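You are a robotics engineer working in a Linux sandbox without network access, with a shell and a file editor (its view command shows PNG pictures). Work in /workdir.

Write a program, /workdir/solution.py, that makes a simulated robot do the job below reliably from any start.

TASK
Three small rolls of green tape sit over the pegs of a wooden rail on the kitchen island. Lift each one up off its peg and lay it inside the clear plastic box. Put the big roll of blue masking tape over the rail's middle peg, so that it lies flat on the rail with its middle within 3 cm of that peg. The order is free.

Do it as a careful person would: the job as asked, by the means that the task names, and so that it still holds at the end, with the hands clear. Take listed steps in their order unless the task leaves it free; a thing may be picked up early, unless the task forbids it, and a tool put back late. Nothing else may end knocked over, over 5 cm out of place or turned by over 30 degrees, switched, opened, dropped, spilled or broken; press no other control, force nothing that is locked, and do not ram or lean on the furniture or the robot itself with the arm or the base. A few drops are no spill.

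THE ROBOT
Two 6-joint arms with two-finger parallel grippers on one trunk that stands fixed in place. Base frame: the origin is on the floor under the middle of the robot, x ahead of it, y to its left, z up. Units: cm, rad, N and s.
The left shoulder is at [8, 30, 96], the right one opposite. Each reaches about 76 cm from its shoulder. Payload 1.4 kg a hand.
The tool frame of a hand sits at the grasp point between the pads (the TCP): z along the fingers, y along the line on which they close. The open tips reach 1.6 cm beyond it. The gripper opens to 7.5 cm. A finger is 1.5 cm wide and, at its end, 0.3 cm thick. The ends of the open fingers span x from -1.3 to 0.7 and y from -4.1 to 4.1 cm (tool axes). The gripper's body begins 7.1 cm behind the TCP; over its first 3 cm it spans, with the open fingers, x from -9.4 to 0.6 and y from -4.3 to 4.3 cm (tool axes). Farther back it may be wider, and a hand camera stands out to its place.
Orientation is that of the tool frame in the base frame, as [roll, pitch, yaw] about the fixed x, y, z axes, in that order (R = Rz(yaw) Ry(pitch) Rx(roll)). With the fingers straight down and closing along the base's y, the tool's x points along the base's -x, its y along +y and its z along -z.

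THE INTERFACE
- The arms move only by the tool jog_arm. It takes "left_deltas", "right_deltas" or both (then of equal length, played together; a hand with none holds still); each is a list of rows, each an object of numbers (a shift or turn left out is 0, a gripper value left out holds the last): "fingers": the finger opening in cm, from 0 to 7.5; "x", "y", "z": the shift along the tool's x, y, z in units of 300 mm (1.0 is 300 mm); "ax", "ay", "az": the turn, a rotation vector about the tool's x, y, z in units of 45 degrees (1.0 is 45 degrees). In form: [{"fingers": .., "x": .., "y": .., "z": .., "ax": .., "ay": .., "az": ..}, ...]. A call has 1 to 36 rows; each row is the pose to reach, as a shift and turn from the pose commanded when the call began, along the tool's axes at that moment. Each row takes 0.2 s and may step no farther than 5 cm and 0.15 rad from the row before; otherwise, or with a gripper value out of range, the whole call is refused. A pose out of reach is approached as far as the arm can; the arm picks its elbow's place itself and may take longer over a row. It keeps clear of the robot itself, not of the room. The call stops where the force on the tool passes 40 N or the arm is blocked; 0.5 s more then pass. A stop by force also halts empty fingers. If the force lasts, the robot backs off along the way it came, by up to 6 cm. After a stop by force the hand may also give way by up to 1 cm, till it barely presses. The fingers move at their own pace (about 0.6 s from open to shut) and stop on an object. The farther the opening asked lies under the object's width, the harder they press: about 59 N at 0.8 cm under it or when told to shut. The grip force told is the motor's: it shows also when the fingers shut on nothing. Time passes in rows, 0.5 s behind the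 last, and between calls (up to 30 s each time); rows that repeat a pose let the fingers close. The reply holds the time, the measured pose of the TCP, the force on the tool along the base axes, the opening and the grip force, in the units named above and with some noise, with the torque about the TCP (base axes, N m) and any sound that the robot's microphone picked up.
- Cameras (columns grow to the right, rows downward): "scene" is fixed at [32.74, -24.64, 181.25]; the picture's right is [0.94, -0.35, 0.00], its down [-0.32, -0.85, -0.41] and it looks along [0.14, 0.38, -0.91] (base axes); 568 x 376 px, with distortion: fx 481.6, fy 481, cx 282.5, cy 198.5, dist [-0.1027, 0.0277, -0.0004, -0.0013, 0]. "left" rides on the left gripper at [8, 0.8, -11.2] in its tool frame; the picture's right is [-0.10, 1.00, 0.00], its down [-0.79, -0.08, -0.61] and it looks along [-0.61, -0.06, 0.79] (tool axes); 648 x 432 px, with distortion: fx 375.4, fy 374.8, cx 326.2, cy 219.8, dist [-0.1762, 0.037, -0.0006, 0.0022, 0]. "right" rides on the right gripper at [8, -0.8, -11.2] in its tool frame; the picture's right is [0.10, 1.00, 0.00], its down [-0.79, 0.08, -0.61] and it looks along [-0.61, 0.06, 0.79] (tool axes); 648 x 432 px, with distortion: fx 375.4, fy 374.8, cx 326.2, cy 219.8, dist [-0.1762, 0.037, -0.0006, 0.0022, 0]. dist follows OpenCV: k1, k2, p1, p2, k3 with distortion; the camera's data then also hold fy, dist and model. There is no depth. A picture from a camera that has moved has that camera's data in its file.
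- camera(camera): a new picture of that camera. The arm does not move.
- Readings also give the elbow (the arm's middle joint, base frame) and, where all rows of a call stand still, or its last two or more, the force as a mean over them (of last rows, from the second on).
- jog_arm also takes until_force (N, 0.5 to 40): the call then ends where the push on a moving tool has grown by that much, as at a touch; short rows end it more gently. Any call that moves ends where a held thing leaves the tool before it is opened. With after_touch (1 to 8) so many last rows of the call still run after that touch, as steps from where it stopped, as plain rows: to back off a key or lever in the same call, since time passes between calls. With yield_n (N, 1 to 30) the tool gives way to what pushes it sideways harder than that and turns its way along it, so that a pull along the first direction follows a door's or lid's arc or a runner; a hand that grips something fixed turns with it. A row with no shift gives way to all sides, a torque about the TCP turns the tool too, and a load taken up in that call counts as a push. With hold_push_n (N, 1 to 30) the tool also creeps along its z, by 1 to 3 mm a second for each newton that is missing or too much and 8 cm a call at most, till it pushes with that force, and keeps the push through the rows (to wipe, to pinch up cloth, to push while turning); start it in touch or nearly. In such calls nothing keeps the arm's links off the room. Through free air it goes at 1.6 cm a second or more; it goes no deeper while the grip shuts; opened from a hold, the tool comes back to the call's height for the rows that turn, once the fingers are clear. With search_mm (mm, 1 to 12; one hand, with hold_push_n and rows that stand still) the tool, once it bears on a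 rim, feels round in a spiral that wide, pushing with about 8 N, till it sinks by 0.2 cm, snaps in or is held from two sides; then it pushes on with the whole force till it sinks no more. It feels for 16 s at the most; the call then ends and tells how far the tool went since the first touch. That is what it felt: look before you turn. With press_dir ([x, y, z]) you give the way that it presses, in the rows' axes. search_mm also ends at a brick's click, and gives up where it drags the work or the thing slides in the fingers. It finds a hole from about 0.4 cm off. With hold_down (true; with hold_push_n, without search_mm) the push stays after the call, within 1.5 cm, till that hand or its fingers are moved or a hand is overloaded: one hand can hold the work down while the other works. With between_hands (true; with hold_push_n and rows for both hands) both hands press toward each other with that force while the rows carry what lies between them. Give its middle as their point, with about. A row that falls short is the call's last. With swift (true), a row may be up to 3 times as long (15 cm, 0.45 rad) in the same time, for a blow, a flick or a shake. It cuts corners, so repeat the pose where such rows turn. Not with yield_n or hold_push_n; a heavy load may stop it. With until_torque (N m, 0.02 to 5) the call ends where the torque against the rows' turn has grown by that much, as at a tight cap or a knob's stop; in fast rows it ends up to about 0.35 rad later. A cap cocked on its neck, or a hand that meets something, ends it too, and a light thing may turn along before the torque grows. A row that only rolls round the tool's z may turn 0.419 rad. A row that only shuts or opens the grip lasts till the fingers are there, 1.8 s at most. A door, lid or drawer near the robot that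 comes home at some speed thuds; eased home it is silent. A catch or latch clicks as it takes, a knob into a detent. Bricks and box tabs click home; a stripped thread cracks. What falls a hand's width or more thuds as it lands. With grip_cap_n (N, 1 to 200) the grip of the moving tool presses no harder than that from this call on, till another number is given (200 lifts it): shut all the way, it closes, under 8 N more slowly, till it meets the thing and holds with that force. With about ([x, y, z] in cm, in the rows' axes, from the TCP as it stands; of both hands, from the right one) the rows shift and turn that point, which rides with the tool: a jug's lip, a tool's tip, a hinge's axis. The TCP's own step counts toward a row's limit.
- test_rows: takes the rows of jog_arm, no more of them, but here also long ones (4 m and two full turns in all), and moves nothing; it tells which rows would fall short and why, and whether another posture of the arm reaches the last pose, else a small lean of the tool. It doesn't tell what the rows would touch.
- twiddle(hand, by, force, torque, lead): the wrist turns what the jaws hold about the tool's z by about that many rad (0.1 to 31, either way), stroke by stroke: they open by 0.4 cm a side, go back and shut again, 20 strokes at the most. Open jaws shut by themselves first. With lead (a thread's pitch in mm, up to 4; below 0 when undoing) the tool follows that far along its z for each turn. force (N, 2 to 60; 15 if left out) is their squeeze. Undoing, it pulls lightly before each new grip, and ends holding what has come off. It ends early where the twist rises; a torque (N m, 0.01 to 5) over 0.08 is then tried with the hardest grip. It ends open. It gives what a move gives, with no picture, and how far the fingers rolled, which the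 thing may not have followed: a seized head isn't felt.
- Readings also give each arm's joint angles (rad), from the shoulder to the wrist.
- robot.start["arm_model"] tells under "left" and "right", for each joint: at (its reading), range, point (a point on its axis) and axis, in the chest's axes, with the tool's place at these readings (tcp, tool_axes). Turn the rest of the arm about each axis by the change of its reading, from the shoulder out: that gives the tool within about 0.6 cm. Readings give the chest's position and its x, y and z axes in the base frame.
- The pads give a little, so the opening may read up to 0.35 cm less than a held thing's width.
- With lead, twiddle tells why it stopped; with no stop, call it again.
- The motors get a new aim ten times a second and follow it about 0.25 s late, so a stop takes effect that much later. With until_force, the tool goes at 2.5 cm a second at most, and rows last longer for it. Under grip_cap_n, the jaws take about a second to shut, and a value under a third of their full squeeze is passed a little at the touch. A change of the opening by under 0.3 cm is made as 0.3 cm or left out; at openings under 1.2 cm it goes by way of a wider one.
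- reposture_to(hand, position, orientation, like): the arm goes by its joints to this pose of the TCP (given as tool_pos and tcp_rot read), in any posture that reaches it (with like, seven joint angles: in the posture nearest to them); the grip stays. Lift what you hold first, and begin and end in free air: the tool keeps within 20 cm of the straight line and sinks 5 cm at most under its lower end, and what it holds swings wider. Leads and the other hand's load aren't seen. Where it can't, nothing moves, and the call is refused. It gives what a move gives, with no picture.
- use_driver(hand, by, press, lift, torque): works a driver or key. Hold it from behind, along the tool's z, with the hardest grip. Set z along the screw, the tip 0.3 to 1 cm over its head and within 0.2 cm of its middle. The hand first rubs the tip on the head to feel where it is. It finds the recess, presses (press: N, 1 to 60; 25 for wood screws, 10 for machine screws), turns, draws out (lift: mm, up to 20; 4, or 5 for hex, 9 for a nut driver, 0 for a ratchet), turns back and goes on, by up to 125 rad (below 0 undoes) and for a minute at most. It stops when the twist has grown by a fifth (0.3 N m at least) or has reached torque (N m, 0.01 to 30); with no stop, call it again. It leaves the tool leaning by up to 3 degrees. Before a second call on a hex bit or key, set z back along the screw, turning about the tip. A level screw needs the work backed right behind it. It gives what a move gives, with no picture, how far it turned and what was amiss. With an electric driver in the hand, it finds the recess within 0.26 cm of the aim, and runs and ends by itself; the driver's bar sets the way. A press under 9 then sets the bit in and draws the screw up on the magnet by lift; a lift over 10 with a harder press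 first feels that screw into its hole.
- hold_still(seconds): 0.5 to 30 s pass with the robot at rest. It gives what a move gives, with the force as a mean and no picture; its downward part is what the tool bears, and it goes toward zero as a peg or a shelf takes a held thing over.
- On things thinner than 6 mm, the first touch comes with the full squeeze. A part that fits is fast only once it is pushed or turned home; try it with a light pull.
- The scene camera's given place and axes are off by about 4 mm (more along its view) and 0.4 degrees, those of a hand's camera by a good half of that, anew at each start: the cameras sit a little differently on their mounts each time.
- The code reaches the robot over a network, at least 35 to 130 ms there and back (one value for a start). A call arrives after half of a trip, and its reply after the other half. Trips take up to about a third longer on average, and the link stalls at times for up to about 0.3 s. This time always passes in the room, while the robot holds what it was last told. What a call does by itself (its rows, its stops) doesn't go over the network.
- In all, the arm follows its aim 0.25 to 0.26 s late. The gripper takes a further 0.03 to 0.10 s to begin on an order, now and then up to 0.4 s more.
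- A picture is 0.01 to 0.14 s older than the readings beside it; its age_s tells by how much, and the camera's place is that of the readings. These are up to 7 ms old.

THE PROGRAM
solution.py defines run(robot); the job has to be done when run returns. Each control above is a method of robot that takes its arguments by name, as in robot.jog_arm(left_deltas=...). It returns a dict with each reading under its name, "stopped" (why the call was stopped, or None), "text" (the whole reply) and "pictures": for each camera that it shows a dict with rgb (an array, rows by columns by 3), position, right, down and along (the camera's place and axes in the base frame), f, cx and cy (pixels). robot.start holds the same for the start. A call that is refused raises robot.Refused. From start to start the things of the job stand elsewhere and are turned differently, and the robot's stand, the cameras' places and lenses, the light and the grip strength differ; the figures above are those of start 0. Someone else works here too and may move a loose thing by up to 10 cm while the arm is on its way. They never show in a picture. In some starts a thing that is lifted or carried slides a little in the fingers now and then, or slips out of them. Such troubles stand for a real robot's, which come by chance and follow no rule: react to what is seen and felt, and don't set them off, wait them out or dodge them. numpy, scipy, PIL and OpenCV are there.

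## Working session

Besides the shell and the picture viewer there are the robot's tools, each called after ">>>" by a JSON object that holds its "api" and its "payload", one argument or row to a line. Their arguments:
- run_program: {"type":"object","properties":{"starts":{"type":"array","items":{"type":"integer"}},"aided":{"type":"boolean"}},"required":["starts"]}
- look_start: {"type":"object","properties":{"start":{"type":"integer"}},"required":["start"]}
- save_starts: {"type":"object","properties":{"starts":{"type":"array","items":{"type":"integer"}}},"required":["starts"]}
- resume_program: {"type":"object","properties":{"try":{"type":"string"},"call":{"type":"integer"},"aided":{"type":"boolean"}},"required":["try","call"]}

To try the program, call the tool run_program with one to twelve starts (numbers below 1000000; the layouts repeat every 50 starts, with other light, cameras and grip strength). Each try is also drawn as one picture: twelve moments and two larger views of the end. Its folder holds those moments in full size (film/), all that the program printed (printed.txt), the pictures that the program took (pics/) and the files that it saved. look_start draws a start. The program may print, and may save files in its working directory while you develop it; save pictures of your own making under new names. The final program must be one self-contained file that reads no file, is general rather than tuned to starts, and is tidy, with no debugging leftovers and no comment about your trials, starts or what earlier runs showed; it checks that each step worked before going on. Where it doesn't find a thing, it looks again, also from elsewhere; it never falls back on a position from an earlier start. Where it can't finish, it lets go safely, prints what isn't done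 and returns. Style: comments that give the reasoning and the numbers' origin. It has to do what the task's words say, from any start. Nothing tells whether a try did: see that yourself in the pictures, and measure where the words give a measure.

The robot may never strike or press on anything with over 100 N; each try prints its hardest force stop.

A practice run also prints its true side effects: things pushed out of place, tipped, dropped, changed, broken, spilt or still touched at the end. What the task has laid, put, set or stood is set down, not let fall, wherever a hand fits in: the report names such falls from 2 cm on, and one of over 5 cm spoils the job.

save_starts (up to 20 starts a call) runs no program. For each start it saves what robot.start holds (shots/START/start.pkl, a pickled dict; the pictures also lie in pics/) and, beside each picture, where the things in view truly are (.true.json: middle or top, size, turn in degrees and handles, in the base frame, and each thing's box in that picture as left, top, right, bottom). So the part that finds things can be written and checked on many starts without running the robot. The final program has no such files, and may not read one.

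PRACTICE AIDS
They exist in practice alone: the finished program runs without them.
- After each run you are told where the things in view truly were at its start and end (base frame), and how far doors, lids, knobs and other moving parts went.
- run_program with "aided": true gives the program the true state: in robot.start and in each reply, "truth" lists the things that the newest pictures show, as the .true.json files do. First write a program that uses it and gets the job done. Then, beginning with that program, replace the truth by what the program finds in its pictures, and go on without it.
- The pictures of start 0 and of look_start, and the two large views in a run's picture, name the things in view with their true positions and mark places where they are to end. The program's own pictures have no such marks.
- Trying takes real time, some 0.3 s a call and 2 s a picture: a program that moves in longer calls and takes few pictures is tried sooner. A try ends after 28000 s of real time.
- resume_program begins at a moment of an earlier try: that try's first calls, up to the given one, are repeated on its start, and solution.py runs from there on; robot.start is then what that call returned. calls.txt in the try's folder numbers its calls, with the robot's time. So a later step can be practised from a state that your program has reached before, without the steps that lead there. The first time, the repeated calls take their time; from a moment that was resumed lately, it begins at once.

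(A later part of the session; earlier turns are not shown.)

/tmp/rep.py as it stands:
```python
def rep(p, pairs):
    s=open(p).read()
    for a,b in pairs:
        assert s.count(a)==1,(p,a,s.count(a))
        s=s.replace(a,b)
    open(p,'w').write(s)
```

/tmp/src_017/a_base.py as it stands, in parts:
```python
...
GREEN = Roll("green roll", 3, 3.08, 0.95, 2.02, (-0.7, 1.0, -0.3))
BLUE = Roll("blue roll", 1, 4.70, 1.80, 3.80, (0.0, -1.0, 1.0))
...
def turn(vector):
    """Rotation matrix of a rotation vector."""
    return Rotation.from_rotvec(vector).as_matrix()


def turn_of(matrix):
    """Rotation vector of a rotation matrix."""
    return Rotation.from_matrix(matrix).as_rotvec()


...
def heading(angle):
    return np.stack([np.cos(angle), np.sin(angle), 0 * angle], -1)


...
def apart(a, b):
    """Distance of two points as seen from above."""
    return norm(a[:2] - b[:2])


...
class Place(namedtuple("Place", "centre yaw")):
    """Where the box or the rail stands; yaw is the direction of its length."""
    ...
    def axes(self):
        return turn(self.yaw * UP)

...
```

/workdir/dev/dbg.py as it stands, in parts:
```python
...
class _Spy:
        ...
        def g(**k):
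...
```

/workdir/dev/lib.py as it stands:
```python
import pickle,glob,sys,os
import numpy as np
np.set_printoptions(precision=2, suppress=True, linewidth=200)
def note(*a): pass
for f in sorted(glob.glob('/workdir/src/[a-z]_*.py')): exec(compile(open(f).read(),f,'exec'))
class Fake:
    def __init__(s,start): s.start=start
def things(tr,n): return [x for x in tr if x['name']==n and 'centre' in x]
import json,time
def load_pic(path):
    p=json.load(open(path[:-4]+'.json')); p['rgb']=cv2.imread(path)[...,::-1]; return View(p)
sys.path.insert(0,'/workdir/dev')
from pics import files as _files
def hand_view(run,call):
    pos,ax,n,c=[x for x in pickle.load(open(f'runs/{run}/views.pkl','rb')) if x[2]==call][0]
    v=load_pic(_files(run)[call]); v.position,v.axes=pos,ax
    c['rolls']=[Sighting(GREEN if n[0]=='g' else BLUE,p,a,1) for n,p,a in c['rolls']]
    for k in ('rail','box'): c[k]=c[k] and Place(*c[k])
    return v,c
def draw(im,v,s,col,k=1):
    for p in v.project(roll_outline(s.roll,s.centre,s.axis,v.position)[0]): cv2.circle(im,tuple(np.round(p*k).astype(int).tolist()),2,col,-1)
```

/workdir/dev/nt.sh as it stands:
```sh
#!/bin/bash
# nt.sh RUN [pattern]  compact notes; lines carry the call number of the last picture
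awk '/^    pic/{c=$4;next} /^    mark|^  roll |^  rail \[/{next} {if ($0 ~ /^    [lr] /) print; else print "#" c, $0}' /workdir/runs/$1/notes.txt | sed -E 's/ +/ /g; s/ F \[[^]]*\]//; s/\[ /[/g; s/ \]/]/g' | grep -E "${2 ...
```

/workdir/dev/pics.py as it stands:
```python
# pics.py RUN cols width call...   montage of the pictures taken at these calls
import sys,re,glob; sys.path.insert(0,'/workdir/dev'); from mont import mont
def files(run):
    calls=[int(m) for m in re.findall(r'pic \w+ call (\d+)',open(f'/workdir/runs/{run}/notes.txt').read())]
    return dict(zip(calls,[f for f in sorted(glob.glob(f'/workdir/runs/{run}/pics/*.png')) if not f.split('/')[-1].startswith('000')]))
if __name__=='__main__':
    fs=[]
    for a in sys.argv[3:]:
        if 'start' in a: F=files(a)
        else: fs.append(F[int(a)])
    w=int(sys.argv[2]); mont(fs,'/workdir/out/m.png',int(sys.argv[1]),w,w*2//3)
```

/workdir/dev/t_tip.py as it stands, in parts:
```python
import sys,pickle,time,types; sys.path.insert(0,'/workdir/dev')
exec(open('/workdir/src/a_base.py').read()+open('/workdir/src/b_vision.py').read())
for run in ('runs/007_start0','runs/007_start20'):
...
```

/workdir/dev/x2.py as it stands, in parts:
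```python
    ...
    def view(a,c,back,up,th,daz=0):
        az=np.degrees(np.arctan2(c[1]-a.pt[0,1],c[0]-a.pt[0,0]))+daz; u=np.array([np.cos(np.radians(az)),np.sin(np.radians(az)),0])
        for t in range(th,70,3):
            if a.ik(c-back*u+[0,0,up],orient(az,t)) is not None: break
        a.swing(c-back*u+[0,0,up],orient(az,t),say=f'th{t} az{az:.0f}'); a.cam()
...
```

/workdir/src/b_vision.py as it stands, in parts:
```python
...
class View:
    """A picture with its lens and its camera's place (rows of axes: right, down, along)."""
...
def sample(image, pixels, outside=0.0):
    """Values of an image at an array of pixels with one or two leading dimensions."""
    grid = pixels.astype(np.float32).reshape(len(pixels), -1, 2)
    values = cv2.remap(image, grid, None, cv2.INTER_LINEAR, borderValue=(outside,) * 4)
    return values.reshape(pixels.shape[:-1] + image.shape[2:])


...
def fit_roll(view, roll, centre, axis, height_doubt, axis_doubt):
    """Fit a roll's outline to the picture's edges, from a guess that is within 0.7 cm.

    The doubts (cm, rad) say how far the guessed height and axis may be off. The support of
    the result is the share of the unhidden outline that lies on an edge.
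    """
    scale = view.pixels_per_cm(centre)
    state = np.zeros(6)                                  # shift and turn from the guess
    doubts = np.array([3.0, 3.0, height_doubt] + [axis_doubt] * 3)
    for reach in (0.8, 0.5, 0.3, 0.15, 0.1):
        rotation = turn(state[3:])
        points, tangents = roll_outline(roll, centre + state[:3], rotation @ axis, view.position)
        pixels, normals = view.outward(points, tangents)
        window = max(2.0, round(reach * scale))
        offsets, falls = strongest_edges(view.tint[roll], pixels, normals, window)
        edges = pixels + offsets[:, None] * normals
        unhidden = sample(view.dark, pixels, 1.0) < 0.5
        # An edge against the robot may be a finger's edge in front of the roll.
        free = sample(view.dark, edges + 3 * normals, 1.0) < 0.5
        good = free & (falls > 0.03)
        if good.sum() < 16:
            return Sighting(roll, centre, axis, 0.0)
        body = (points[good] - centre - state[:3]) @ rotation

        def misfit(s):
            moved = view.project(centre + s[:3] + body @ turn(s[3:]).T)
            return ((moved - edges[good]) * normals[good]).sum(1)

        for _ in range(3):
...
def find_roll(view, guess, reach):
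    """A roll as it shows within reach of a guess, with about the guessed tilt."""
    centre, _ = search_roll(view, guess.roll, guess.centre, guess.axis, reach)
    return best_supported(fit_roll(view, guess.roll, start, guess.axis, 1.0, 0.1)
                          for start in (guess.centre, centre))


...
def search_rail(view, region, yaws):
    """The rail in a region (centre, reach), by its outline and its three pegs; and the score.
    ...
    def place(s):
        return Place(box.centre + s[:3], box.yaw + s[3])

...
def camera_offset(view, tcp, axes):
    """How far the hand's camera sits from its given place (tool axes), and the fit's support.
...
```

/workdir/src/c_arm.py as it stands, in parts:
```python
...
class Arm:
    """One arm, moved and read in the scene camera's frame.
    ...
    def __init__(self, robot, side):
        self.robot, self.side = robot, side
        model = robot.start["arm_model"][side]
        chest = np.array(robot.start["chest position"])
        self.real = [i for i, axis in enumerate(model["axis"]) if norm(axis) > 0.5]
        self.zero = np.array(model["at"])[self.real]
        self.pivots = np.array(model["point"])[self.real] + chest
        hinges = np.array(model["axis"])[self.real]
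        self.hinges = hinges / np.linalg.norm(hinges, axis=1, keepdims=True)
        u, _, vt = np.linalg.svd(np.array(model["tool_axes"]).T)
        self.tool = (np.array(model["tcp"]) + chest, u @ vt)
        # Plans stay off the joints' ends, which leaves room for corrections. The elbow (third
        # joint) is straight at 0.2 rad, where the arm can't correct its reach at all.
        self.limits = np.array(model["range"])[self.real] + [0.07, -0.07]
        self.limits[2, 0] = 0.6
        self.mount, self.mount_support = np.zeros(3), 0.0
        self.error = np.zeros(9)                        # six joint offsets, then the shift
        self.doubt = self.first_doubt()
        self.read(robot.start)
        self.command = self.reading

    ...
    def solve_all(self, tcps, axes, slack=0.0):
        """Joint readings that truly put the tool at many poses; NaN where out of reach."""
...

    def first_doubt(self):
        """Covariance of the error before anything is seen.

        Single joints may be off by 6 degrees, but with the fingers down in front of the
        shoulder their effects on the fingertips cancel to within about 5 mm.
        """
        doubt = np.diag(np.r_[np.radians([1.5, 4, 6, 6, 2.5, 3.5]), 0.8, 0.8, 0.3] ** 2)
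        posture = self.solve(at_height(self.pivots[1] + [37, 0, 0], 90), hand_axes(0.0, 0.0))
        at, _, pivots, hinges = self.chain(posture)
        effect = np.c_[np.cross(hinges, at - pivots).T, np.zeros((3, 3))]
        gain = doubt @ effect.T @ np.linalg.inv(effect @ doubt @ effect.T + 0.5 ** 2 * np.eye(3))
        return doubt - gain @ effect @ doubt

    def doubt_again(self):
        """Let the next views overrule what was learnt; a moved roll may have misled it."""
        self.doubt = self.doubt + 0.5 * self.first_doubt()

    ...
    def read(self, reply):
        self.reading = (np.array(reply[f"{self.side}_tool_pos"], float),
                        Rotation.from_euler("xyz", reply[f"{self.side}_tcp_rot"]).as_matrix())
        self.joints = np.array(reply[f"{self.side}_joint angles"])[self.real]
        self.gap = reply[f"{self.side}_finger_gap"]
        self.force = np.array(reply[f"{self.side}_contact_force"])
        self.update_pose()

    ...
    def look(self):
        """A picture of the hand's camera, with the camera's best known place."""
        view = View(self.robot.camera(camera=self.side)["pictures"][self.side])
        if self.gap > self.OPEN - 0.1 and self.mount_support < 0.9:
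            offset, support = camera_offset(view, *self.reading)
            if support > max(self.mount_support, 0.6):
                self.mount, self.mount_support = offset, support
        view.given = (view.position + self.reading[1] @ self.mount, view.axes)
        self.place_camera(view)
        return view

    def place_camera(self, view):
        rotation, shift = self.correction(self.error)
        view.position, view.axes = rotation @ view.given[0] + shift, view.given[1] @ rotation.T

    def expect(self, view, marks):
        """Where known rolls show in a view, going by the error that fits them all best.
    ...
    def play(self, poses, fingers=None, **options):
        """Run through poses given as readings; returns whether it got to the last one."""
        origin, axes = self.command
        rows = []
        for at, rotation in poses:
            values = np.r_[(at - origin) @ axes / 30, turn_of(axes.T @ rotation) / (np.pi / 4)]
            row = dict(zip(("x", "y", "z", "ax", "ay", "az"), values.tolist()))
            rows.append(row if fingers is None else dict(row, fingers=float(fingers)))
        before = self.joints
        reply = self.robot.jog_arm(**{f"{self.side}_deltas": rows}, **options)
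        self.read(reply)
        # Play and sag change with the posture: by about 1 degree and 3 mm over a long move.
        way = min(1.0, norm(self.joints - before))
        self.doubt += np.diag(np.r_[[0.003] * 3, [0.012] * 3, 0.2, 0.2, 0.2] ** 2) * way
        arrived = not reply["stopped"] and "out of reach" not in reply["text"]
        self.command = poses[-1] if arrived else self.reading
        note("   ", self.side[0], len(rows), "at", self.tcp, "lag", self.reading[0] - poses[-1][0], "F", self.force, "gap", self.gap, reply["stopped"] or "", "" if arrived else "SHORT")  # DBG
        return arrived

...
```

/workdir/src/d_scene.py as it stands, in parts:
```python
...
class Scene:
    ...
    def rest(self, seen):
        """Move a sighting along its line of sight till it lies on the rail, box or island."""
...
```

```bash
cd /workdir; cat > dev/t_40.py <<'E'
exec(open('/workdir/dev/lib.py').read())
st=pickle.load(open('shots/40/start.pkl','rb')); a=Arm(Fake(st),'right'); print(a.limits.T)
for call,f in _files('019_start40').items():
    if 'right' not in f: continue
    p=json.load(open(f[:-4]+'.json')); cam=np.array([p['right'],p['down'],p['along']]); s=st['pictures']['right']
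    R0=Rotation.from_euler('xyz',st['right_tcp_rot']).as_matrix(); C0=np.array([s['right'],s['down'],s['along']])
    u,_,vt=np.linalg.svd(cam.T@C0@R0); R=u@vt; off=(np.array(s['position'])-st['right_tool_pos'])@R0
    tcp=np.array(p['position'])-R@off
    print(call,tcp,np.degrees(np.arccos(-R[2,2])).round(1),a.solve_all(tcp[None],R[None],0.1)[0],p.get('age_s'))
E
python3 dev/t_40.py; dev/nt.sh 019_start40 | grep -E "^ r " | tail -n 8 | cut -c1-120; python3 dev/pics.py 2 600 019_start40 45 49
```

```text
[[-2.51 -1.47  0.6  -1.47  0.1  -1.99]
 [ 2.95  1.99  2.98  1.47  3.04  1.99]]
7 [ 54.61  -4.73 102.33] 40.3 [ 0.45  0.68  0.84  0.93  1.42 -0.18] 0.134
11 [62.66  0.71 93.34] 51.3 [ 0.45  0.97  0.81  0.49  1.35 -0.12] 0.126
14 [62.66  0.52 94.07] 51.0 [ 0.45  0.97  0.77  0.53  1.35 -0.12] 0.134
17 [63.4   0.58 96.6 ] 54.1 [ 0.44  0.96  0.73  0.53  1.35 -0.13] 0.114
27 [64.75  1.42 98.91] 56.1 [ 0.44  1.15  0.28  0.75  1.35 -0.12] 0.13
29 [ 61.47 -12.28  96.9 ] 43.3 [ 0.22  0.86  0.76  0.84  1.2  -0.25] 0.108
38 [ 62.2  -12.16  89.21] 46.4 [ 0.22  0.84  1.15  0.43  1.18 -0.25] 0.13
45 [ 54.41 -16.36 100.93] 27.0 [ 0.24  0.77  0.66  1.26  1.43 -0.2 ] 0.123
49 [ 62.44 -14.41  91.25] 36.4 [ 0.23  0.94  0.8   0.79  1.37 -0.19] 0.118
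 r 5 at [59.67 -12.25 90.5] lag [-0.33 -0.32 -1.12] gap 7.49 
 r 10 at [61.78 -11.67 98.47] lag [-0.28 -0.17 -2.23] gap 7.49 
 r 3 at [61.71 -11.76 100.42] lag [0.04 -0.06 -1.38] gap 7.49 
 r 25 at [23.94 -45.85 103.95] lag [-0.08 0.13 -0.02] gap 7.49 
 r 21 at [53.16 -16.2 101.83] lag [-0.18 -0.19 -0.14] gap 7.49 
 r 10 at [61.3 -14.37 96.48] lag [-0.65 -0.26 -2.62] gap 4.18 
 r 3 at [60.7 -14.47 96.81] lag [-0.07 -0.19 -0.16] gap 4.18 
 r 3 at [61.67 -14.15 95.02] lag [0.13 -0.14 0.77] gap 4.18 
```

View /workdir/out/m.png

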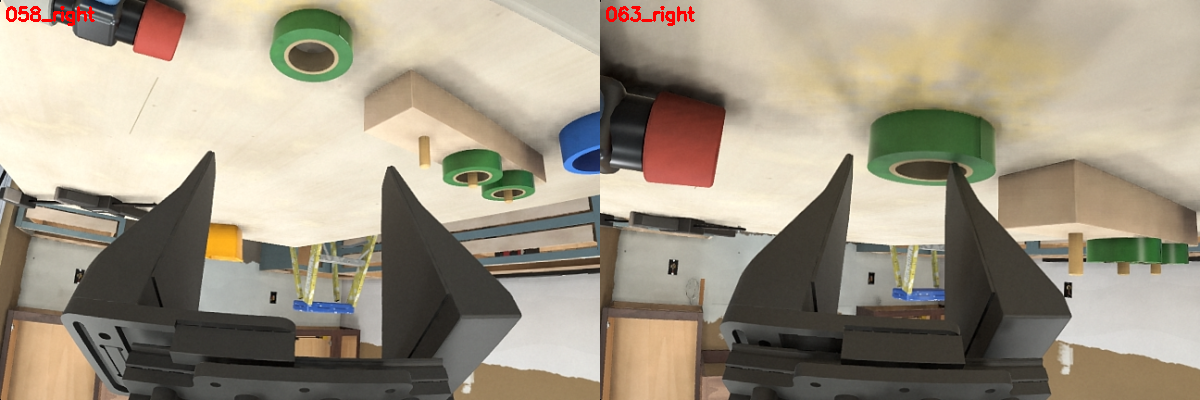

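```bash
cd /workdir; cat > dev/t_40b.py <<'E'
exec(open('/workdir/dev/lib.py').read())
run='019_start40'
st=pickle.load(open('shots/40/start.pkl','rb')); 
F=_files(run)
for call in (7,11,14,17,29,45,49):
    v,c=hand_view(run,call); g=load_pic(F[call])
    a=Arm(Fake(st),'right')
    marks=[m for m in c['rolls'] if m.roll is GREEN or call in (7,)]
    off={49:np.array([2.2,.3,2.8])}.get(call,0)
    seen=[find_roll(v,m._replace(centre=m.centre+off),1.5) for m in marks]
    P=[(s,m) for s,m in zip(seen,marks) if s.support>.55]
    def mis(x):
        R=turn(x[:3]); return np.concatenate([np.r_[((s.centre-v.position)@R.T+v.position+x[3:]-m.centre)/.15,(R@s.axis)[:2]/.02] for s,m in P]+[x[:3]])
    x=least_squares(mis,np.zeros(6),loss='soft_l1').x
    pos=v.position+x[3:]; ax=v.axes@turn(x[:3]).T
    print(call,len(P),[round(s.support,2) for s in seen],'cam err',pos-g.position,'rot',np.degrees(turn_of(ax.T@g.axes)),'res',np.abs(mis(x)).max().round(1))
s=st['pictures']['right']; R0=Rotation.from_euler('xyz',st['right_tcp_rot']).as_matrix()
print(camera_offset(View(s),np.array(st['right_tool_pos']),R0))
E
python3 dev/t_40b.py; python3 -c "
import pickle,numpy as np
m=pickle.load(open('/workdir/shots/40/start.pkl','rb'))['arm_model']['right']; print(m['range'],m['axis'])"; sed -n '1,400p' runs/019_start40/notes.txt | grep -n -B3 -A3 "pic right call 45" | cut -c1-150
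```

```text
7 4 [0.98, 0.87, 0.87, 1.0] cam err [-1.71  0.51  0.43] rot [ 3.24 -7.39 -0.88] res 1.0
11 3 [0.62, 0.67, 0.72] cam err [-2.11  0.83  0.59] rot [ 3.46 -7.71 -1.19] res 1.6
14 3 [0.6, 0.6, 0.58] cam err [-2.19  0.53 -0.23] rot [ 4.71 -8.93 -0.49] res 14.6
17 3 [0.95, 0.65, 0.65] cam err [-2.67  0.38  0.31] rot [ 3.04 -6.71 -0.76] res 0.5
29 2 [0.83, 0.6] cam err [-0.89 -1.31  0.34] rot [ 1.48 -7.22  1.7 ] res 6.1
45 3 [1.0, 0.95, 0.83] cam err [-1.45  0.12  0.62] rot [  2.21 -10.44  -0.54] res 1.2
49 3 [0.97, 0.9, 0.74] cam err [-4.54  1.72 -0.55] rot [ 0.66 -7.63 -6.06] res 49.7
(array([ 0.66, -0.04,  0.39]), 0.6052631578947368)
[[-2.58309, 3.01942], [-1.53589, 2.05949], [0.0, 0.0], [0.03491, 3.05433], [-1.53589, 1.53589], [0.03491, 3.10669], [-2.05949, 2.05949]] [[0.0, 0.0, 1.0], [0.2688, 0.9632, 0.0], [0.0, 0.0, 0.0], [0.2688, 0.9632, 0.0], [0.2688, 0.9632, 0.0], [-0.9632, 0.2688, 0.0045], [-0.0054, -0.0029, -1.0]]
107-  TRUTH insu [62.0, 17.7, 93.5] y-90 t0 | insu [61.2, -11.8, 89.7] y-94 t0 | insu [62.0, 9.7, 93.5] y-90 t0 | mask [51.0, 20.2, 90.6] y-105 t0 | d
108-    !! stops so far: 1
109-    r 21 at [ 53.16 -16.2  101.83] lag [-0.18 -0.19 -0.14] F [4.7 1.8 2.4] gap 7.49  
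110:    pic right call 45
111-    mark g [ 61.13 -11.81  89.8 ] [-1.58 -0.38 -2.27] [0.05 0.02] 1.00
112-    mark g [62.05  9.7  93.55] [-1.54 -0.19 -2.66] [0.05 0.01] 0.95
113-    mark g [62.08 17.68 93.55] [-1.54 -0.02 -2.84] [0.05 0.01] 0.82
```

```bash
cd /workdir; cat > dev/t_mount.py <<'E'
exec(open('/workdir/dev/lib.py').read())
def reading(p,st,side):
    cam=np.array([p['right'],p['down'],p['along']]); s=st['pictures'][side]
    R0=Rotation.from_euler('xyz',st[side+'_tcp_rot']).as_matrix(); C0=np.array([s['right'],s['down'],s['along']])
    u,_,vt=np.linalg.svd(cam.T@C0@R0); R=u@vt; off=(np.array(s['position'])-st[side+'_tool_pos'])@R0
    return np.array(p['position'])-R@off,R
if __name__=='__main__':
  for d in sorted(glob.glob('runs/019_start*')):
    run=d[5:]; st=pickle.load(open(f'shots/{run[9:]}/start.pkl','rb')); F=_files(run); n={}
    txt=open(d+'/notes.txt').read().split('\n'); gap={}; g=7.5
    for l in txt:
        if ' gap ' in l and l[4] in 'lr': g=float(l.split(' gap ')[1].split()[0])
        if l.startswith('    pic'): gap[int(l.split()[-1])]=g
    for call,f in F.items():
        side=f.split('_')[-1][:-4]
        if side=='scene' or gap[call]<7.4 or len(n.setdefault(side,[]))>=4: continue
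        o,s=camera_offset(load_pic(f),*reading(json.load(open(f[:-4]+'.json')),st,side)); n[side].append('%s %.2f'%(o.round(1),s))
    for side in n: print(run[9:],side[0],*n[side])
E
OMP_NUM_THREADS=1 python3 dev/t_mount.py | sed -E 's/ +/ /g; s/\[ /[/g; s/0\./\./g'
```

```text
24 r [.1 .3 .1] .74 [.1 .3 -. ] .74 [.5 -. -.7] .71
24 l [.1 . .1] .92 [.1 . .1] .89 [.1 . . ] .89 [.2 . .1] .95
36 l [-. .2 .1] .84 [-.1 .2 .1] .79 [-. .2 .1] .95 [-.1 .2 .2] .84
36 r [-.1 .1 .1] 1.00 [-.1 .1 .1] 1.00 [-.1 .1 .1] .95
37 r [-.1 . .3] .95 [-.1 . .3] .84 [-.1 . .2] .97 [-.1 -. .4] .76
38 l [. .2 .2] .89 [-. .2 .3] .68 [. .2 .2] .92 [. .2 .1] .66
38 r [-.2 .4 .1] .89 [-.1 .4 .1] .79 [-.1 .4 . ] .95 [-.2 .4 .1] .89
40 r [.1 .1 -. ] .87 [. . -.] .92 [. . -.] .89 [. . -.] .68
41 l [-.5 . .1] .68 [-.6 .1 .2] .66 [-.5 . . ] .79 [-.5 .1 .2] .76
42 l [.1 .2 -.2] .79 [. .2 -.1] .84 [.1 .2 -.2] .89 [.1 .2 -.2] .95
43 l [.1 -.2 . ] .92 [.1 -.2 -. ] .92 [.1 -.2 . ] .74 [.2 -.2 -.1] .92
44 l [-.3 -.1 . ] .82 [-.3 -.1 .1] .95 [-.3 -.1 -. ] .87 [-.3 -.1 .1] .76
45 r [-.1 -.1 -.1] .79 [-.1 -.1 -.1] .82 [-.1 -.1 -.2] .89 [-. -.1 -.2] .92
45 l [.2 -.2 -.2] .92 [.2 -.2 -.3] .71
47 l [-.2 . .5] .87 [-.2 . .5] .95 [. .1 -.4] .50 [-.2 . .4] .84
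47 r [-. -.1 .4] .87 [-. -.1 .4] .92 [-. -.1 .4] .92 [. -.1 .3] .71
49 l [-.1 .3 .6] .74 [-.1 .3 .6] .74 [-.1 .3 .6] .87 [-.1 .3 .6] .89
49 r [.1 .1 -.2] .95 [.1 .1 -.3] .92 [.1 .1 -.3] .95 [.1 .1 -.2] .95
```

```bash
cd /workdir; cp solution.py /tmp/sol_keep.py; cat > solution.py <<'E'
import pickle, numpy as np
def run(robot):
    out=[]
    def pic(tag):
        r=robot.camera(camera='right'); out.append((tag,r['pictures']['right'],r['right_joint angles'],r['right_tool_pos'],r['right_contact_force'])); print(tag,r['right_joint angles'],r['right_tool_pos'])
    def go(tag,**k):
        robot.jog_arm(right_deltas=[{a:b*s for a,b in k.items()} for s in (1/3,2/3,1,1)]); pic(tag)
    pic('now'); robot.hold_still(seconds=2); pic('later')
    go('back',z=-0.1); go('fwd',z=0.1); go('down',x=0.1); go('up',x=-0.1)
    go('pitch+',ay=0.25); go('pitch-',ay=-0.25); go('pitch-2',ay=-0.25); go('pitch+2',ay=0.25)
    pickle.dump(out,open('probe.pkl','wb'))
E
```

```text
(no output)
```

>>> {"api": "resume_program", "payload": {
  "try": "019_start40",
  "call": 44,
  "aided": true
}}

```text
start 40: the program crashed; ended at 86 s after 1 calls; force stops 0; side effects: none; picture: runs/020_start40/film.png
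truly, at the start (base frame, cm): insulating tape middle [62.0, 17.7, 93.5], turned -90.0 degrees; food box top [43.1, -9.6, 89.2], turned 106.0 degrees; insulating tape middle [62.0, 1.7, 93.5], turned -90.0 degrees; insulating tape middle [62.0, 9.7, 93.5], turned -90.0 degrees; masking tape roll middle [51.0, 20.2, 90.6], turned -105.0 degrees; dowelled rail middle [62.0, 9.7, 90.7], turned -90.0 degrees; food box middle [43.1, -9.6, 91.8], turned 106.0 degrees; soft-face mallet middle [50.5, -26.8, 90.6], turned 0.0 degrees; dowel 1 middle [62.0, 17.7, 93.8], slid to 0.0 (shut -0.1, open 1.5); dowel 2 middle [62.0, 9.7, 93.8], slid to 0.0 (shut -0.1, open 1.5); dowel 3 middle [62.0, 1.7, 93.8], slid to 0.0 (shut -0.1, open 1.5)
truly, at the end (base frame, cm): insulating tape middle [62.0, 17.7, 93.5], turned -90.0 degrees; food box top [43.1, -9.6, 89.2], turned 106.0 degrees; insulating tape middle [61.2, -11.8, 89.7], turned -94.0 degrees; insulating tape middle [62.0, 9.7, 93.5], turned -90.0 degrees; masking tape roll middle [51.0, 20.2, 90.6], turned -105.0 degrees; dowelled rail middle [62.0, 9.7, 90.7], turned -90.0 degrees; food box middle [43.1, -9.6, 91.8], turned 106.0 degrees; soft-face mallet middle [50.5, -26.8, 90.6], turned 0.0 degrees; dowel 3 middle [62.0, 1.7, 93.8], slid to 0.0 (shut -0.1, open 1.5); dowel 2 middle [62.0, 9.7, 93.8], slid to 0.0 (shut -0.1, open 1.5); dowel 1 middle [62.0, 17.7, 93.8], slid to 0.0 (shut -0.1, open 1.5)
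truly, parts that move: dowel 1 slides from -1 (shut) to 15 (open) mm: 0 at the start, 0 to 0 on the way, 0 at the end; dowel 2 slides from -1 (shut) to 15 (open) mm: 0 at the start, 0 to 0 on the way, 0 at the end; dowel 3 slides from -1 (shut) to 15 (open) mm: 0 at the start, 0 to 0 on the way, 0 at the end
Traceback (most recent call last):
  File "solution.py", line 8, in run
    pic('now'); robot.hold_still(seconds=2); pic('later')
    ~~~^^^^^^^
  File "solution.py", line 5, in pic
    r=robot.camera(camera='right'); out.append((tag,r['pictures']['right'],r['right_joint angles'],r['right_tool_pos'],r['right_contact_force'])); print(tag,r['right_joint angles'],r['right_tool_pos'])
                                                                           ~^^^^^^^^^^^^^^^^^^^^^^
KeyError: 'right_joint angles'
```

```bash
cd /workdir; sed -i "s/r\['right_joint angles'\]/J[0]/g; s/r\['right_tool_pos'\]/J[1]/g; s/r\['right_contact_force'\]/J[2]/g" solution.py; python3 - <<'E'
s=open('/workdir/solution.py').read()
s=s.replace("    out=[]\n","    out=[]; J=[0,0,0]\n    def rd(r): J[:]=[r['right_joint angles'],r['right_tool_pos'],r['right_contact_force']]\n    rd(robot.start)\n")
s=s.replace("robot.jog_arm(right_deltas=[{a:b*s for a,b in k.items()} for s in (1/3,2/3,1,1)])","rd(robot.jog_arm(right_deltas=[{a:b*s for a,b in k.items()} for s in (1/3,2/3,1,1)]))").replace("robot.hold_still(seconds=2)","rd(robot.hold_still(seconds=2))")
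open('/workdir/solution.py','w').write(s)
E
```

```text
(no output)
```

>>> {"api": "resume_program", "payload": {
  "try": "019_start40",
  "call": 44,
  "aided": true
}}

```text
start 40: the program ran to its end; ended at 101 s after 19 calls; force stops 0; side effects: none; picture: runs/021_start40/film.png
truly, at the start (base frame, cm): insulating tape middle [62.0, 17.7, 93.5], turned -90.0 degrees; food box top [43.1, -9.6, 89.2], turned 106.0 degrees; insulating tape middle [62.0, 1.7, 93.5], turned -90.0 degrees; insulating tape middle [62.0, 9.7, 93.5], turned -90.0 degrees; masking tape roll middle [51.0, 20.2, 90.6], turned -105.0 degrees; dowelled rail middle [62.0, 9.7, 90.7], turned -90.0 degrees; food box middle [43.1, -9.6, 91.8], turned 106.0 degrees; soft-face mallet middle [50.5, -26.8, 90.6], turned 0.0 degrees; dowel 1 middle [62.0, 17.7, 93.8], slid to 0.0 (shut -0.1, open 1.5); dowel 2 middle [62.0, 9.7, 93.8], slid to 0.0 (shut -0.1, open 1.5); dowel 3 middle [62.0, 1.7, 93.8], slid to 0.0 (shut -0.1, open 1.5)
truly, at the end (base frame, cm): insulating tape middle [62.0, 17.7, 93.5], turned -90.0 degrees; food box top [43.1, -9.6, 89.2], turned 106.0 degrees; insulating tape middle [61.2, -11.8, 89.7], turned -94.0 degrees; insulating tape middle [62.0, 9.7, 93.5], turned -90.0 degrees; masking tape roll middle [51.0, 20.2, 90.6], turned -105.0 degrees; dowelled rail middle [62.0, 9.7, 90.7], turned -90.0 degrees; food box middle [43.1, -9.6, 91.8], turned 106.0 degrees; soft-face mallet middle [50.5, -26.8, 90.6], turned 0.0 degrees; dowel 3 middle [62.0, 1.7, 93.8], slid to 0.0 (shut -0.1, open 1.5); dowel 2 middle [62.0, 9.7, 93.8], slid to 0.0 (shut -0.1, open 1.5); dowel 1 middle [62.0, 17.7, 93.8], slid to 0.0 (shut -0.1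, open 1.5)
truly, parts that move: dowel 1 slides from -1 (shut) to 15 (open) mm: 0 at the start, 0 to 0 on the way, 0 at the end; dowel 2 slides from -1 (shut) to 15 (open) mm: 0 at the start, 0 to 0 on the way, 0 at the end; dowel 3 slides from -1 (shut) to 15 (open) mm: 0 at the start, 0 to 0 on the way, 0 at the end
now [0.244, 0.766, 0.0, 0.667, 1.262, 1.426, -0.202] [54.37, -16.39, 100.85]
later [0.244, 0.766, 0.0, 0.668, 1.262, 1.426, -0.202] [54.37, -16.42, 100.82]
back [0.241, 0.792, 0.0, 0.536, 1.384, 1.424, -0.206] [53.44, -16.82, 102.63]
fwd [0.243, 0.757, 0.0, 0.696, 1.262, 1.424, -0.206] [53.94, -16.54, 100.34]
down [0.236, 0.588, 0.0, 1.065, 1.066, 1.424, -0.213] [51.76, -17.46, 98.28]
up [0.241, 0.808, 0.0, 0.642, 1.29, 1.426, -0.209] [54.29, -16.57, 99.36]
pitch+ [0.246, 0.991, 0.0, 0.302, 1.517, 1.438, -0.209] [53.94, -16.59, 98.82]
pitch- [0.239, 0.55, 0.0, 1.098, 0.915, 1.4, -0.197] [54.25, -16.2, 100.26]
pitch-2 [0.222, 0.349, 0.0, 1.473, 0.538, 1.347, -0.169] [54.09, -16.17, 100.61]
pitch+2 [0.232, 0.55, 0.0, 1.091, 0.925, 1.395, -0.188] [54.21, -16.42, 100.34]
```

```bash
cd /workdir; cp /tmp/sol_keep.py solution.py; cat > dev/t_40c.py <<'E'
exec(open('/workdir/dev/lib.py').read())
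st=pickle.load(open('shots/40/start.pkl','rb'))
v0,c=hand_view('019_start40',45); marks=[m for m in c['rolls'] if m.roll is GREEN]
g0=load_pic(_files('019_start40')[45])
for tag,p,j,tcp,F in pickle.load(open('runs/021_start40/probe.pkl','rb')):
    g=View(p); v=View(p); a=Arm(Fake(st),'right'); a.joints=np.array(j)[a.real]; a.error=np.r_[np.radians([.5,-6.8,9.4,-10.4,.8,.3]),-1.3,0,-.1]
    v.given=(v.position,v.axes); a.place_camera(v); a.doubt=np.diag(np.r_[[.02]*6,.8,.8,.8]**2)
    seen=[find_roll(v,m,1.5) for m in a.expect(v,marks)]
    P=[(s,m) for s,m in zip(seen,marks) if s.support>.6]
    def mis(x):
        R=turn(x[:3]); return np.concatenate([np.r_[((s.centre-v.position)@R.T+v.position+x[3:]-m.centre)/.15,(R@s.axis)[:2]/.02] for s,m in P]+[x[:3]])
    x=least_squares(mis,np.zeros(6),loss='soft_l1').x
    pos=v.position+x[3:]; ax=v.axes@turn(x[:3]).T
    print(tag,a.joints[1:4],len(P),'cam err',pos-g.position,'rot',np.degrees(turn_of(ax.T@g.axes)),'res',np.abs(mis(x)).max().round(1),F)
E
python3 dev/t_40c.py
```

```text
now [0.77 0.67 1.26] 3 cam err [-1.44  0.12  0.66] rot [  2.22 -10.41  -0.51] res 1.4 [5.4, 0.4, 3.8]
later [0.77 0.67 1.26] 3 cam err [-1.97 -0.08 -0.44] rot [ 1.58 -7.9  -0.38] res 2.0 [2.4, 0.1, 2.9]
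back [0.79 0.54 1.38] 3 cam err [-2.25 -0.03 -0.49] rot [ 1.65 -8.48 -0.24] res 1.9 [9.9, 2.9, 5.6]
fwd [0.76 0.7  1.26] 3 cam err [-2.22 -0.15 -0.62] rot [ 1.43 -7.56 -0.35] res 2.0 [-12.9, -2.7, -5.2]
down [0.59 1.06 1.07] 2 cam err [-2.76  0.1  -1.63] rot [ 0.32 -4.07 -0.44] res 0.4 [-9.8, -1.5, -4.5]
up [0.81 0.64 1.29] 3 cam err [-1.14  0.14  1.49] rot [  2.58 -12.16  -0.51] res 1.4 [12.0, 2.4, 4.6]
pitch+ [0.99 0.3  1.52] 3 cam err [-0.47  0.34  2.48] rot [  3.16 -14.08  -0.48] res 1.6 [4.0, 0.4, -0.8]
pitch- [0.55 1.1  0.92] 3 cam err [-3.44 -0.3  -0.83] rot [  2.55 -11.45  -0.39] res 1.2 [-10.4, -1.8, -4.3]
pitch-2 [0.35 1.47 0.54] 3 cam err [-3.37 -0.62 -2.49] rot [ 0.34 -2.75 -0.07] res 2.5 [-8.4, -1.2, -4.4]
pitch+2 [0.55 1.09 0.93] 3 cam err [-1.48 -0.04  0.26] rot [ 1.59 -7.88 -0.61] res 1.6 [-0.6, 0.1, 0.5]
```

```bash
cd /workdir; for r in 019_start40 019_start41 019_start47 017_start39 018_start35 017_start19; do echo $r $(cat runs/$r/pics/*_{left,right}.json 2>/dev/null | grep -o '"age_s": [0-9.]*' | cut -d' ' -f2 | sed -n '3,8p'); done; cat > solution.py <<'E'
import pickle, time, numpy as np
def run(robot):
    out=[]; J=[0,0,0]
    def rd(r): J[:]=[r['right_joint angles'],r['right_tool_pos'],r['right_contact_force']]
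    rd(robot.start)
    def pic(tag):
        r=robot.camera(camera='right'); out.append((tag+' %s'%r.get('t'),r['pictures']['right'],*J))
    def go(tag,**k):
        rd(robot.jog_arm(right_deltas=[{a:b*s for a,b in k.items()} for s in (1/3,2/3,1,1)]))
        for i in range(5): pic(tag)
        for i in range(3): rd(robot.hold_still(seconds=0.5)); pic(tag+'w')
    go('down',x=0.1); go('up',x=-0.1)
    pickle.dump(out,open('probe.pkl','wb'))
E
```

```text
019_start40 0.134 0.126 0.134 0.114 0.13 0.108
019_start41 0.032 0.021 0.026 0.048 0.026 0.053
019_start47 0.035 0.043 0.017 0.03 0.034 0.046
017_start39 0.027 0.02 0.037 0.051 0.053 0.026
018_start35 0.044 0.026 0.023 0.05 0.048 0.046
017_start19 0.045 0.021 0.026 0.023 0.03 0.037
```

>>> {"api": "resume_program", "payload": {
  "try": "019_start40",
  "call": 44,
  "aided": true
}}

```text
start 40: the program ran to its end; ended at 97 s after 24 calls; force stops 0; side effects: none; picture: runs/022_start40/film.png
truly, at the start (base frame, cm): insulating tape middle [62.0, 17.7, 93.5], turned -90.0 degrees; food box top [43.1, -9.6, 89.2], turned 106.0 degrees; insulating tape middle [62.0, 1.7, 93.5], turned -90.0 degrees; insulating tape middle [62.0, 9.7, 93.5], turned -90.0 degrees; masking tape roll middle [51.0, 20.2, 90.6], turned -105.0 degrees; dowelled rail middle [62.0, 9.7, 90.7], turned -90.0 degrees; food box middle [43.1, -9.6, 91.8], turned 106.0 degrees; soft-face mallet middle [50.5, -26.8, 90.6], turned 0.0 degrees; dowel 1 middle [62.0, 17.7, 93.8], slid to 0.0 (shut -0.1, open 1.5); dowel 2 middle [62.0, 9.7, 93.8], slid to 0.0 (shut -0.1, open 1.5); dowel 3 middle [62.0, 1.7, 93.8], slid to 0.0 (shut -0.1, open 1.5)
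truly, at the end (base frame, cm): insulating tape middle [62.0, 17.7, 93.5], turned -90.0 degrees; food box top [43.1, -9.6, 89.2], turned 106.0 degrees; insulating tape middle [61.2, -11.8, 89.7], turned -94.0 degrees; insulating tape middle [62.0, 9.7, 93.5], turned -90.0 degrees; masking tape roll middle [51.0, 20.2, 90.6], turned -105.0 degrees; dowelled rail middle [62.0, 9.7, 90.7], turned -90.0 degrees; food box middle [43.1, -9.6, 91.8], turned 106.0 degrees; soft-face mallet middle [50.5, -26.8, 90.6], turned 0.0 degrees; dowel 3 middle [62.0, 1.7, 93.8], slid to 0.0 (shut -0.1, open 1.5); dowel 2 middle [62.0, 9.7, 93.8], slid to 0.0 (shut -0.1, open 1.5); dowel 1 middle [62.0, 17.7, 93.8], slid to 0.0 (shut -0.1, open 1.5)
truly, parts that move: dowel 1 slides from -1 (shut) to 15 (open) mm: 0 at the start, 0 to 0 on the way, 0 at the end; dowel 2 slides from -1 (shut) to 15 (open) mm: 0 at the start, 0 to 0 on the way, 0 at the end; dowel 3 slides from -1 (shut) to 15 (open) mm: 0 at the start, 0 to 0 on the way, 0 at the end
```

```bash
cd /workdir; cp /tmp/sol_keep.py solution.py; sed -i "s/021_start40/022_start40/; s/print(tag,a.joints\[1:4\],len(P)/print(tag,p['age_s'],g.position,len(P)/" dev/t_40c.py; python3 dev/t_40c.py | sed -E 's/ +/ /g'
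```

```text
down None 0.13 [ 41.63 -24.04 105.03] 2 cam err [-2.61 -0.08 -1.49] rot [ 0.48 -4.15 -0.25] res 1.1 [-10.0, -0.9, -5.6]
down None 0.14 [ 41.65 -24.03 105.06] 2 cam err [-2.61 0.25 -1.22] rot [ 0.32 -4.21 -0.55] res 0.4 [-10.0, -0.9, -5.6]
down None 0.141 [ 41.66 -24.04 105.09] 2 cam err [-2.27 -0.1 -0.99] rot [ 0.68 -4.63 -0.09] res 1.3 [-10.0, -0.9, -5.6]
down None 0.131 [ 41.66 -24.04 105.09] 2 cam err [-2.19 0.14 -0.76] rot [ 0.79 -5.26 -0.36] res 0.7 [-10.0, -0.9, -5.6]
down None 0.132 [ 41.66 -24.04 105.08] 3 cam err [-2.22 0.4 -0.74] rot [ 0.83 -6.45 -0.6 ] res 0.8 [-10.0, -0.9, -5.6]
downw None 0.138 [ 41.78 -23.99 105.25] 3 cam err [-1.57 0.11 -0.05] rot [ 1.49 -7.82 -0.13] res 3.2 [-6.5, -1.1, -3.7]
downw None 0.127 [ 41.78 -23.99 105.25] 3 cam err [-1.58 0.22 -0.03] rot [ 1.43 -7.81 -0.22] res 3.2 [-7.8, -0.8, -3.1]
downw None 0.123 [ 41.79 -24. 105.26] 3 cam err [-1.58 0.21 -0.04] rot [ 1.44 -7.84 -0.18] res 3.5 [-7.0, -0.5, -3.5]
up None 0.127 [ 44.39 -23.15 106.46] 3 cam err [-1.17 0.13 1.3 ] rot [ 2.51 -11.75 -0.51] res 1.9 [11.1, 2.2, 5.0]
up None 0.127 [ 44.4 -23.15 106.44] 3 cam err [-1.23 0.16 1.09] rot [ 2.36 -11.49 -0.57] res 1.5 [11.1, 2.2, 5.0]
up None 0.128 [ 44.43 -23.14 106.49] 3 cam err [-1.34 0.07 0.8 ] rot [ 2.22 -10.72 -0.53] res 1.7 [11.1, 2.2, 5.0]
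up None 0.118 [ 44.49 -23.11 106.58] 3 cam err [-1.49 0.02 0.47] rot [ 2.07 -10.1 -0.52] res 1.3 [11.1, 2.2, 5.0]
up None 0.132 [ 44.5 -23.1 106.54] 3 cam err [-1.51 0.02 0.53] rot [ 2.03 -10. -0.53] res 1.4 [11.1, 2.2, 5.0]
upw None 0.115 [ 44.46 -23.05 106.42] 3 cam err [-2.07 -0.15 -0.44] rot [ 1.45 -7.78 -0.48] res 1.6 [8.7, 1.2, 3.9]
upw None 0.11 [ 44.45 -23.05 106.41] 3 cam err [-2.09 -0.12 -0.42] rot [ 1.4 -7.79 -0.54] res 1.3 [8.3, 1.5, 4.8]
upw None 0.116 [ 44.45 -23.05 106.41] 3 cam err [-2.07 -0.1 -0.46] rot [ 1.43 -7.81 -0.5 ] res 1.5 [9.2, 0.9, 4.2]
```

```bash
cd /workdir; for d in runs/01[6789]_start*; do echo -n "${d#*start}:$(cat $d/pics/*_{left,right}.json 2>/dev/null | grep -o '"age_s": [0-9.]*' | cut -d' ' -f2 | sort -n | awk '{a[NR]=$1}END{printf "%.2f",a[int(NR/2)]}') "; done; echo
cat > /tmp/e1.py <<'E'
exec(open('/tmp/rep.py').read())
rep('src/c_arm.py',[
('''        self.doubt = self.first_doubt()
''','''        self.doubt = self.first_doubt = self.doubt_at_start()
'''),
('''    def first_doubt(self):''','''    def doubt_at_start(self):'''),
('0.5 * self.first_doubt()','0.5 * self.first_doubt'),
('''        self.doubt += np.diag(np.r_[[0.003] * 3, [0.012] * 3, 0.2, 0.2, 0.2] ** 2) * way
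''','''        self.doubt = self.doubt + way * np.diag(np.repeat([0.003, 0.012, 0.2], 3) ** 2)
'''),
('''        """A picture of the hand's camera, with the camera's best known place."""
''','''        """A picture of the hand's camera, with the camera's best known place."""
        # On its soft joints the hand can swing on for 0.6 s after the readings have come to rest.
        self.read(self.robot.hold_still(seconds=0.8))
'''),
])
rep('src/b_vision.py',[
('''    doubts = np.array([3.0, 3.0, height_doubt] + [axis_doubt] * 3)
''','''    doubts = np.array([3.0, 3.0, height_doubt] + [axis_doubt] * 3)
    other_roll = view.purity[BLUE if roll is GREEN else GREEN]
'''),
('''        unhidden = sample(view.dark, pixels, 1.0) < 0.5
        # An edge against the robot may be a finger's edge in front of the roll.
        free = sample(view.dark, edges + 3 * normals, 1.0) < 0.5
''','''        unhidden = sample(view.dark, pixels, 1.0) < 0.5
        # An edge against the robot may be a finger's edge in front of the roll.
        free = sample(view.dark, edges + 3 * normals, 1.0) < 0.5
        free &= sample(other_roll, pixels - 3 * normals) < 0.15
'''),
])
E
python3 /tmp/e1.py; cat > dev/t_rail8.py <<'E'
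exec(open('/workdir/dev/lib.py').read())
import re
rng=np.random.default_rng(1); S=[];M=[]
for d in sorted(glob.glob('runs/01[789]_start*'))[int(sys.argv[1])::2]:
    run=d[5:]; call=None
    for l in open(d+'/notes.txt'):
        if l.startswith('    pic'): call=int(l.split()[-1])
        if 'rail seen' in l:
            v,c=hand_view(run,call); old=c['rail']
            def margin(old):
                yaws=old.yaw+np.linspace(-.3,.3,13)
                a,sa=search_rail(v,(old.centre,(10.,10.)),yaws); b,sb=search_rail(v,(old.centre,(2.,2.)),yaws)
                return sa-sb,sa
            m,sa=margin(old); ms=[margin(Place(old.centre+rng.uniform(5,10)*heading(rng.uniform(0,6.28)),old.yaw))[0] for _ in range(3)]
            S.append(m); M+=ms
            if m>0.01: print(run,call,'%.2f %.2f'%(m,sa))
print('unmoved',np.round(np.sort(S)[-4:],2),'moved',np.percentile(M,[0,10,25,50,90]).round(2))
E
export OMP_NUM_THREADS=1; python3 dev/t_rail8.py 0 > out/s0.txt & python3 dev/t_rail8.py 1 > out/s1.txt; wait; cat out/s0.txt out/s1.txt
cat > dev/t_47.py <<'E'
exec(open('/workdir/dev/lib.py').read())
for call in (27,159,168):
    v,c=hand_view('019_start47',call); g=[m for m in c['rolls'] if apart(m.centre,np.array([52,-.7]))<1][0]
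    s=find_roll(v,g,1.5); print(call,s.centre-g.centre,s.axis,s.support)
E
python3 dev/t_47.py
```

```text
1:0.08 12:0.03 18:0.03 19:0.03 3:0.04 39:0.04 7:0.03 9:0.04 14:0.04 15:0.09 16:0.11 17:0.13 19:0.03 22:0.04 39:0.03 7:0.03 23:0.04 24:0.03 25:0.03 26:0.04 27:0.04 28:0.04 30:0.09 31:0.04 32:0.03 33:0.03 34:0.04 35:0.04 24:0.03 36:0.13 37:0.04 38:0.12 40:0.12 41:0.03 42:0.03 43:0.09 44:0.03 45:0.03 47:0.03 49:0.03 
017_start19 200 0.04 1.92
017_start39 291 0.03 1.01
018_start23 200 0.06 1.79
018_start27 208 0.01 0.93
018_start30 214 0.02 0.73
019_start44 207 0.04 2.05
019_start47 326 0.04 1.74
unmoved [0.04 0.04 0.04 0.06] moved [0.37 0.49 0.59 0.78 1.69]
017_start15 213 0.02 1.60
018_start31 187 0.03 2.39
018_start33 200 0.03 1.79
019_start41 202 0.01 1.26
019_start43 197 0.04 1.62
019_start49 205 0.09 0.89
019_start49 237 0.07 0.81
019_start49 311 0.02 0.84
unmoved [0.03 0.04 0.07 0.09] moved [0.03 0.29 0.44 0.68 1.2 ]
27 [-0.96  0.3   0.14] [ 0.   -0.01  1.  ] 0.4878048780487805
159 [0.09 0.26 0.1 ] [ 0.   -0.01  1.  ] 0.8367346938775511
168 [-0.06  0.07 -0.06] [ 0.   -0.01  1.  ] 0.851063829787234
```

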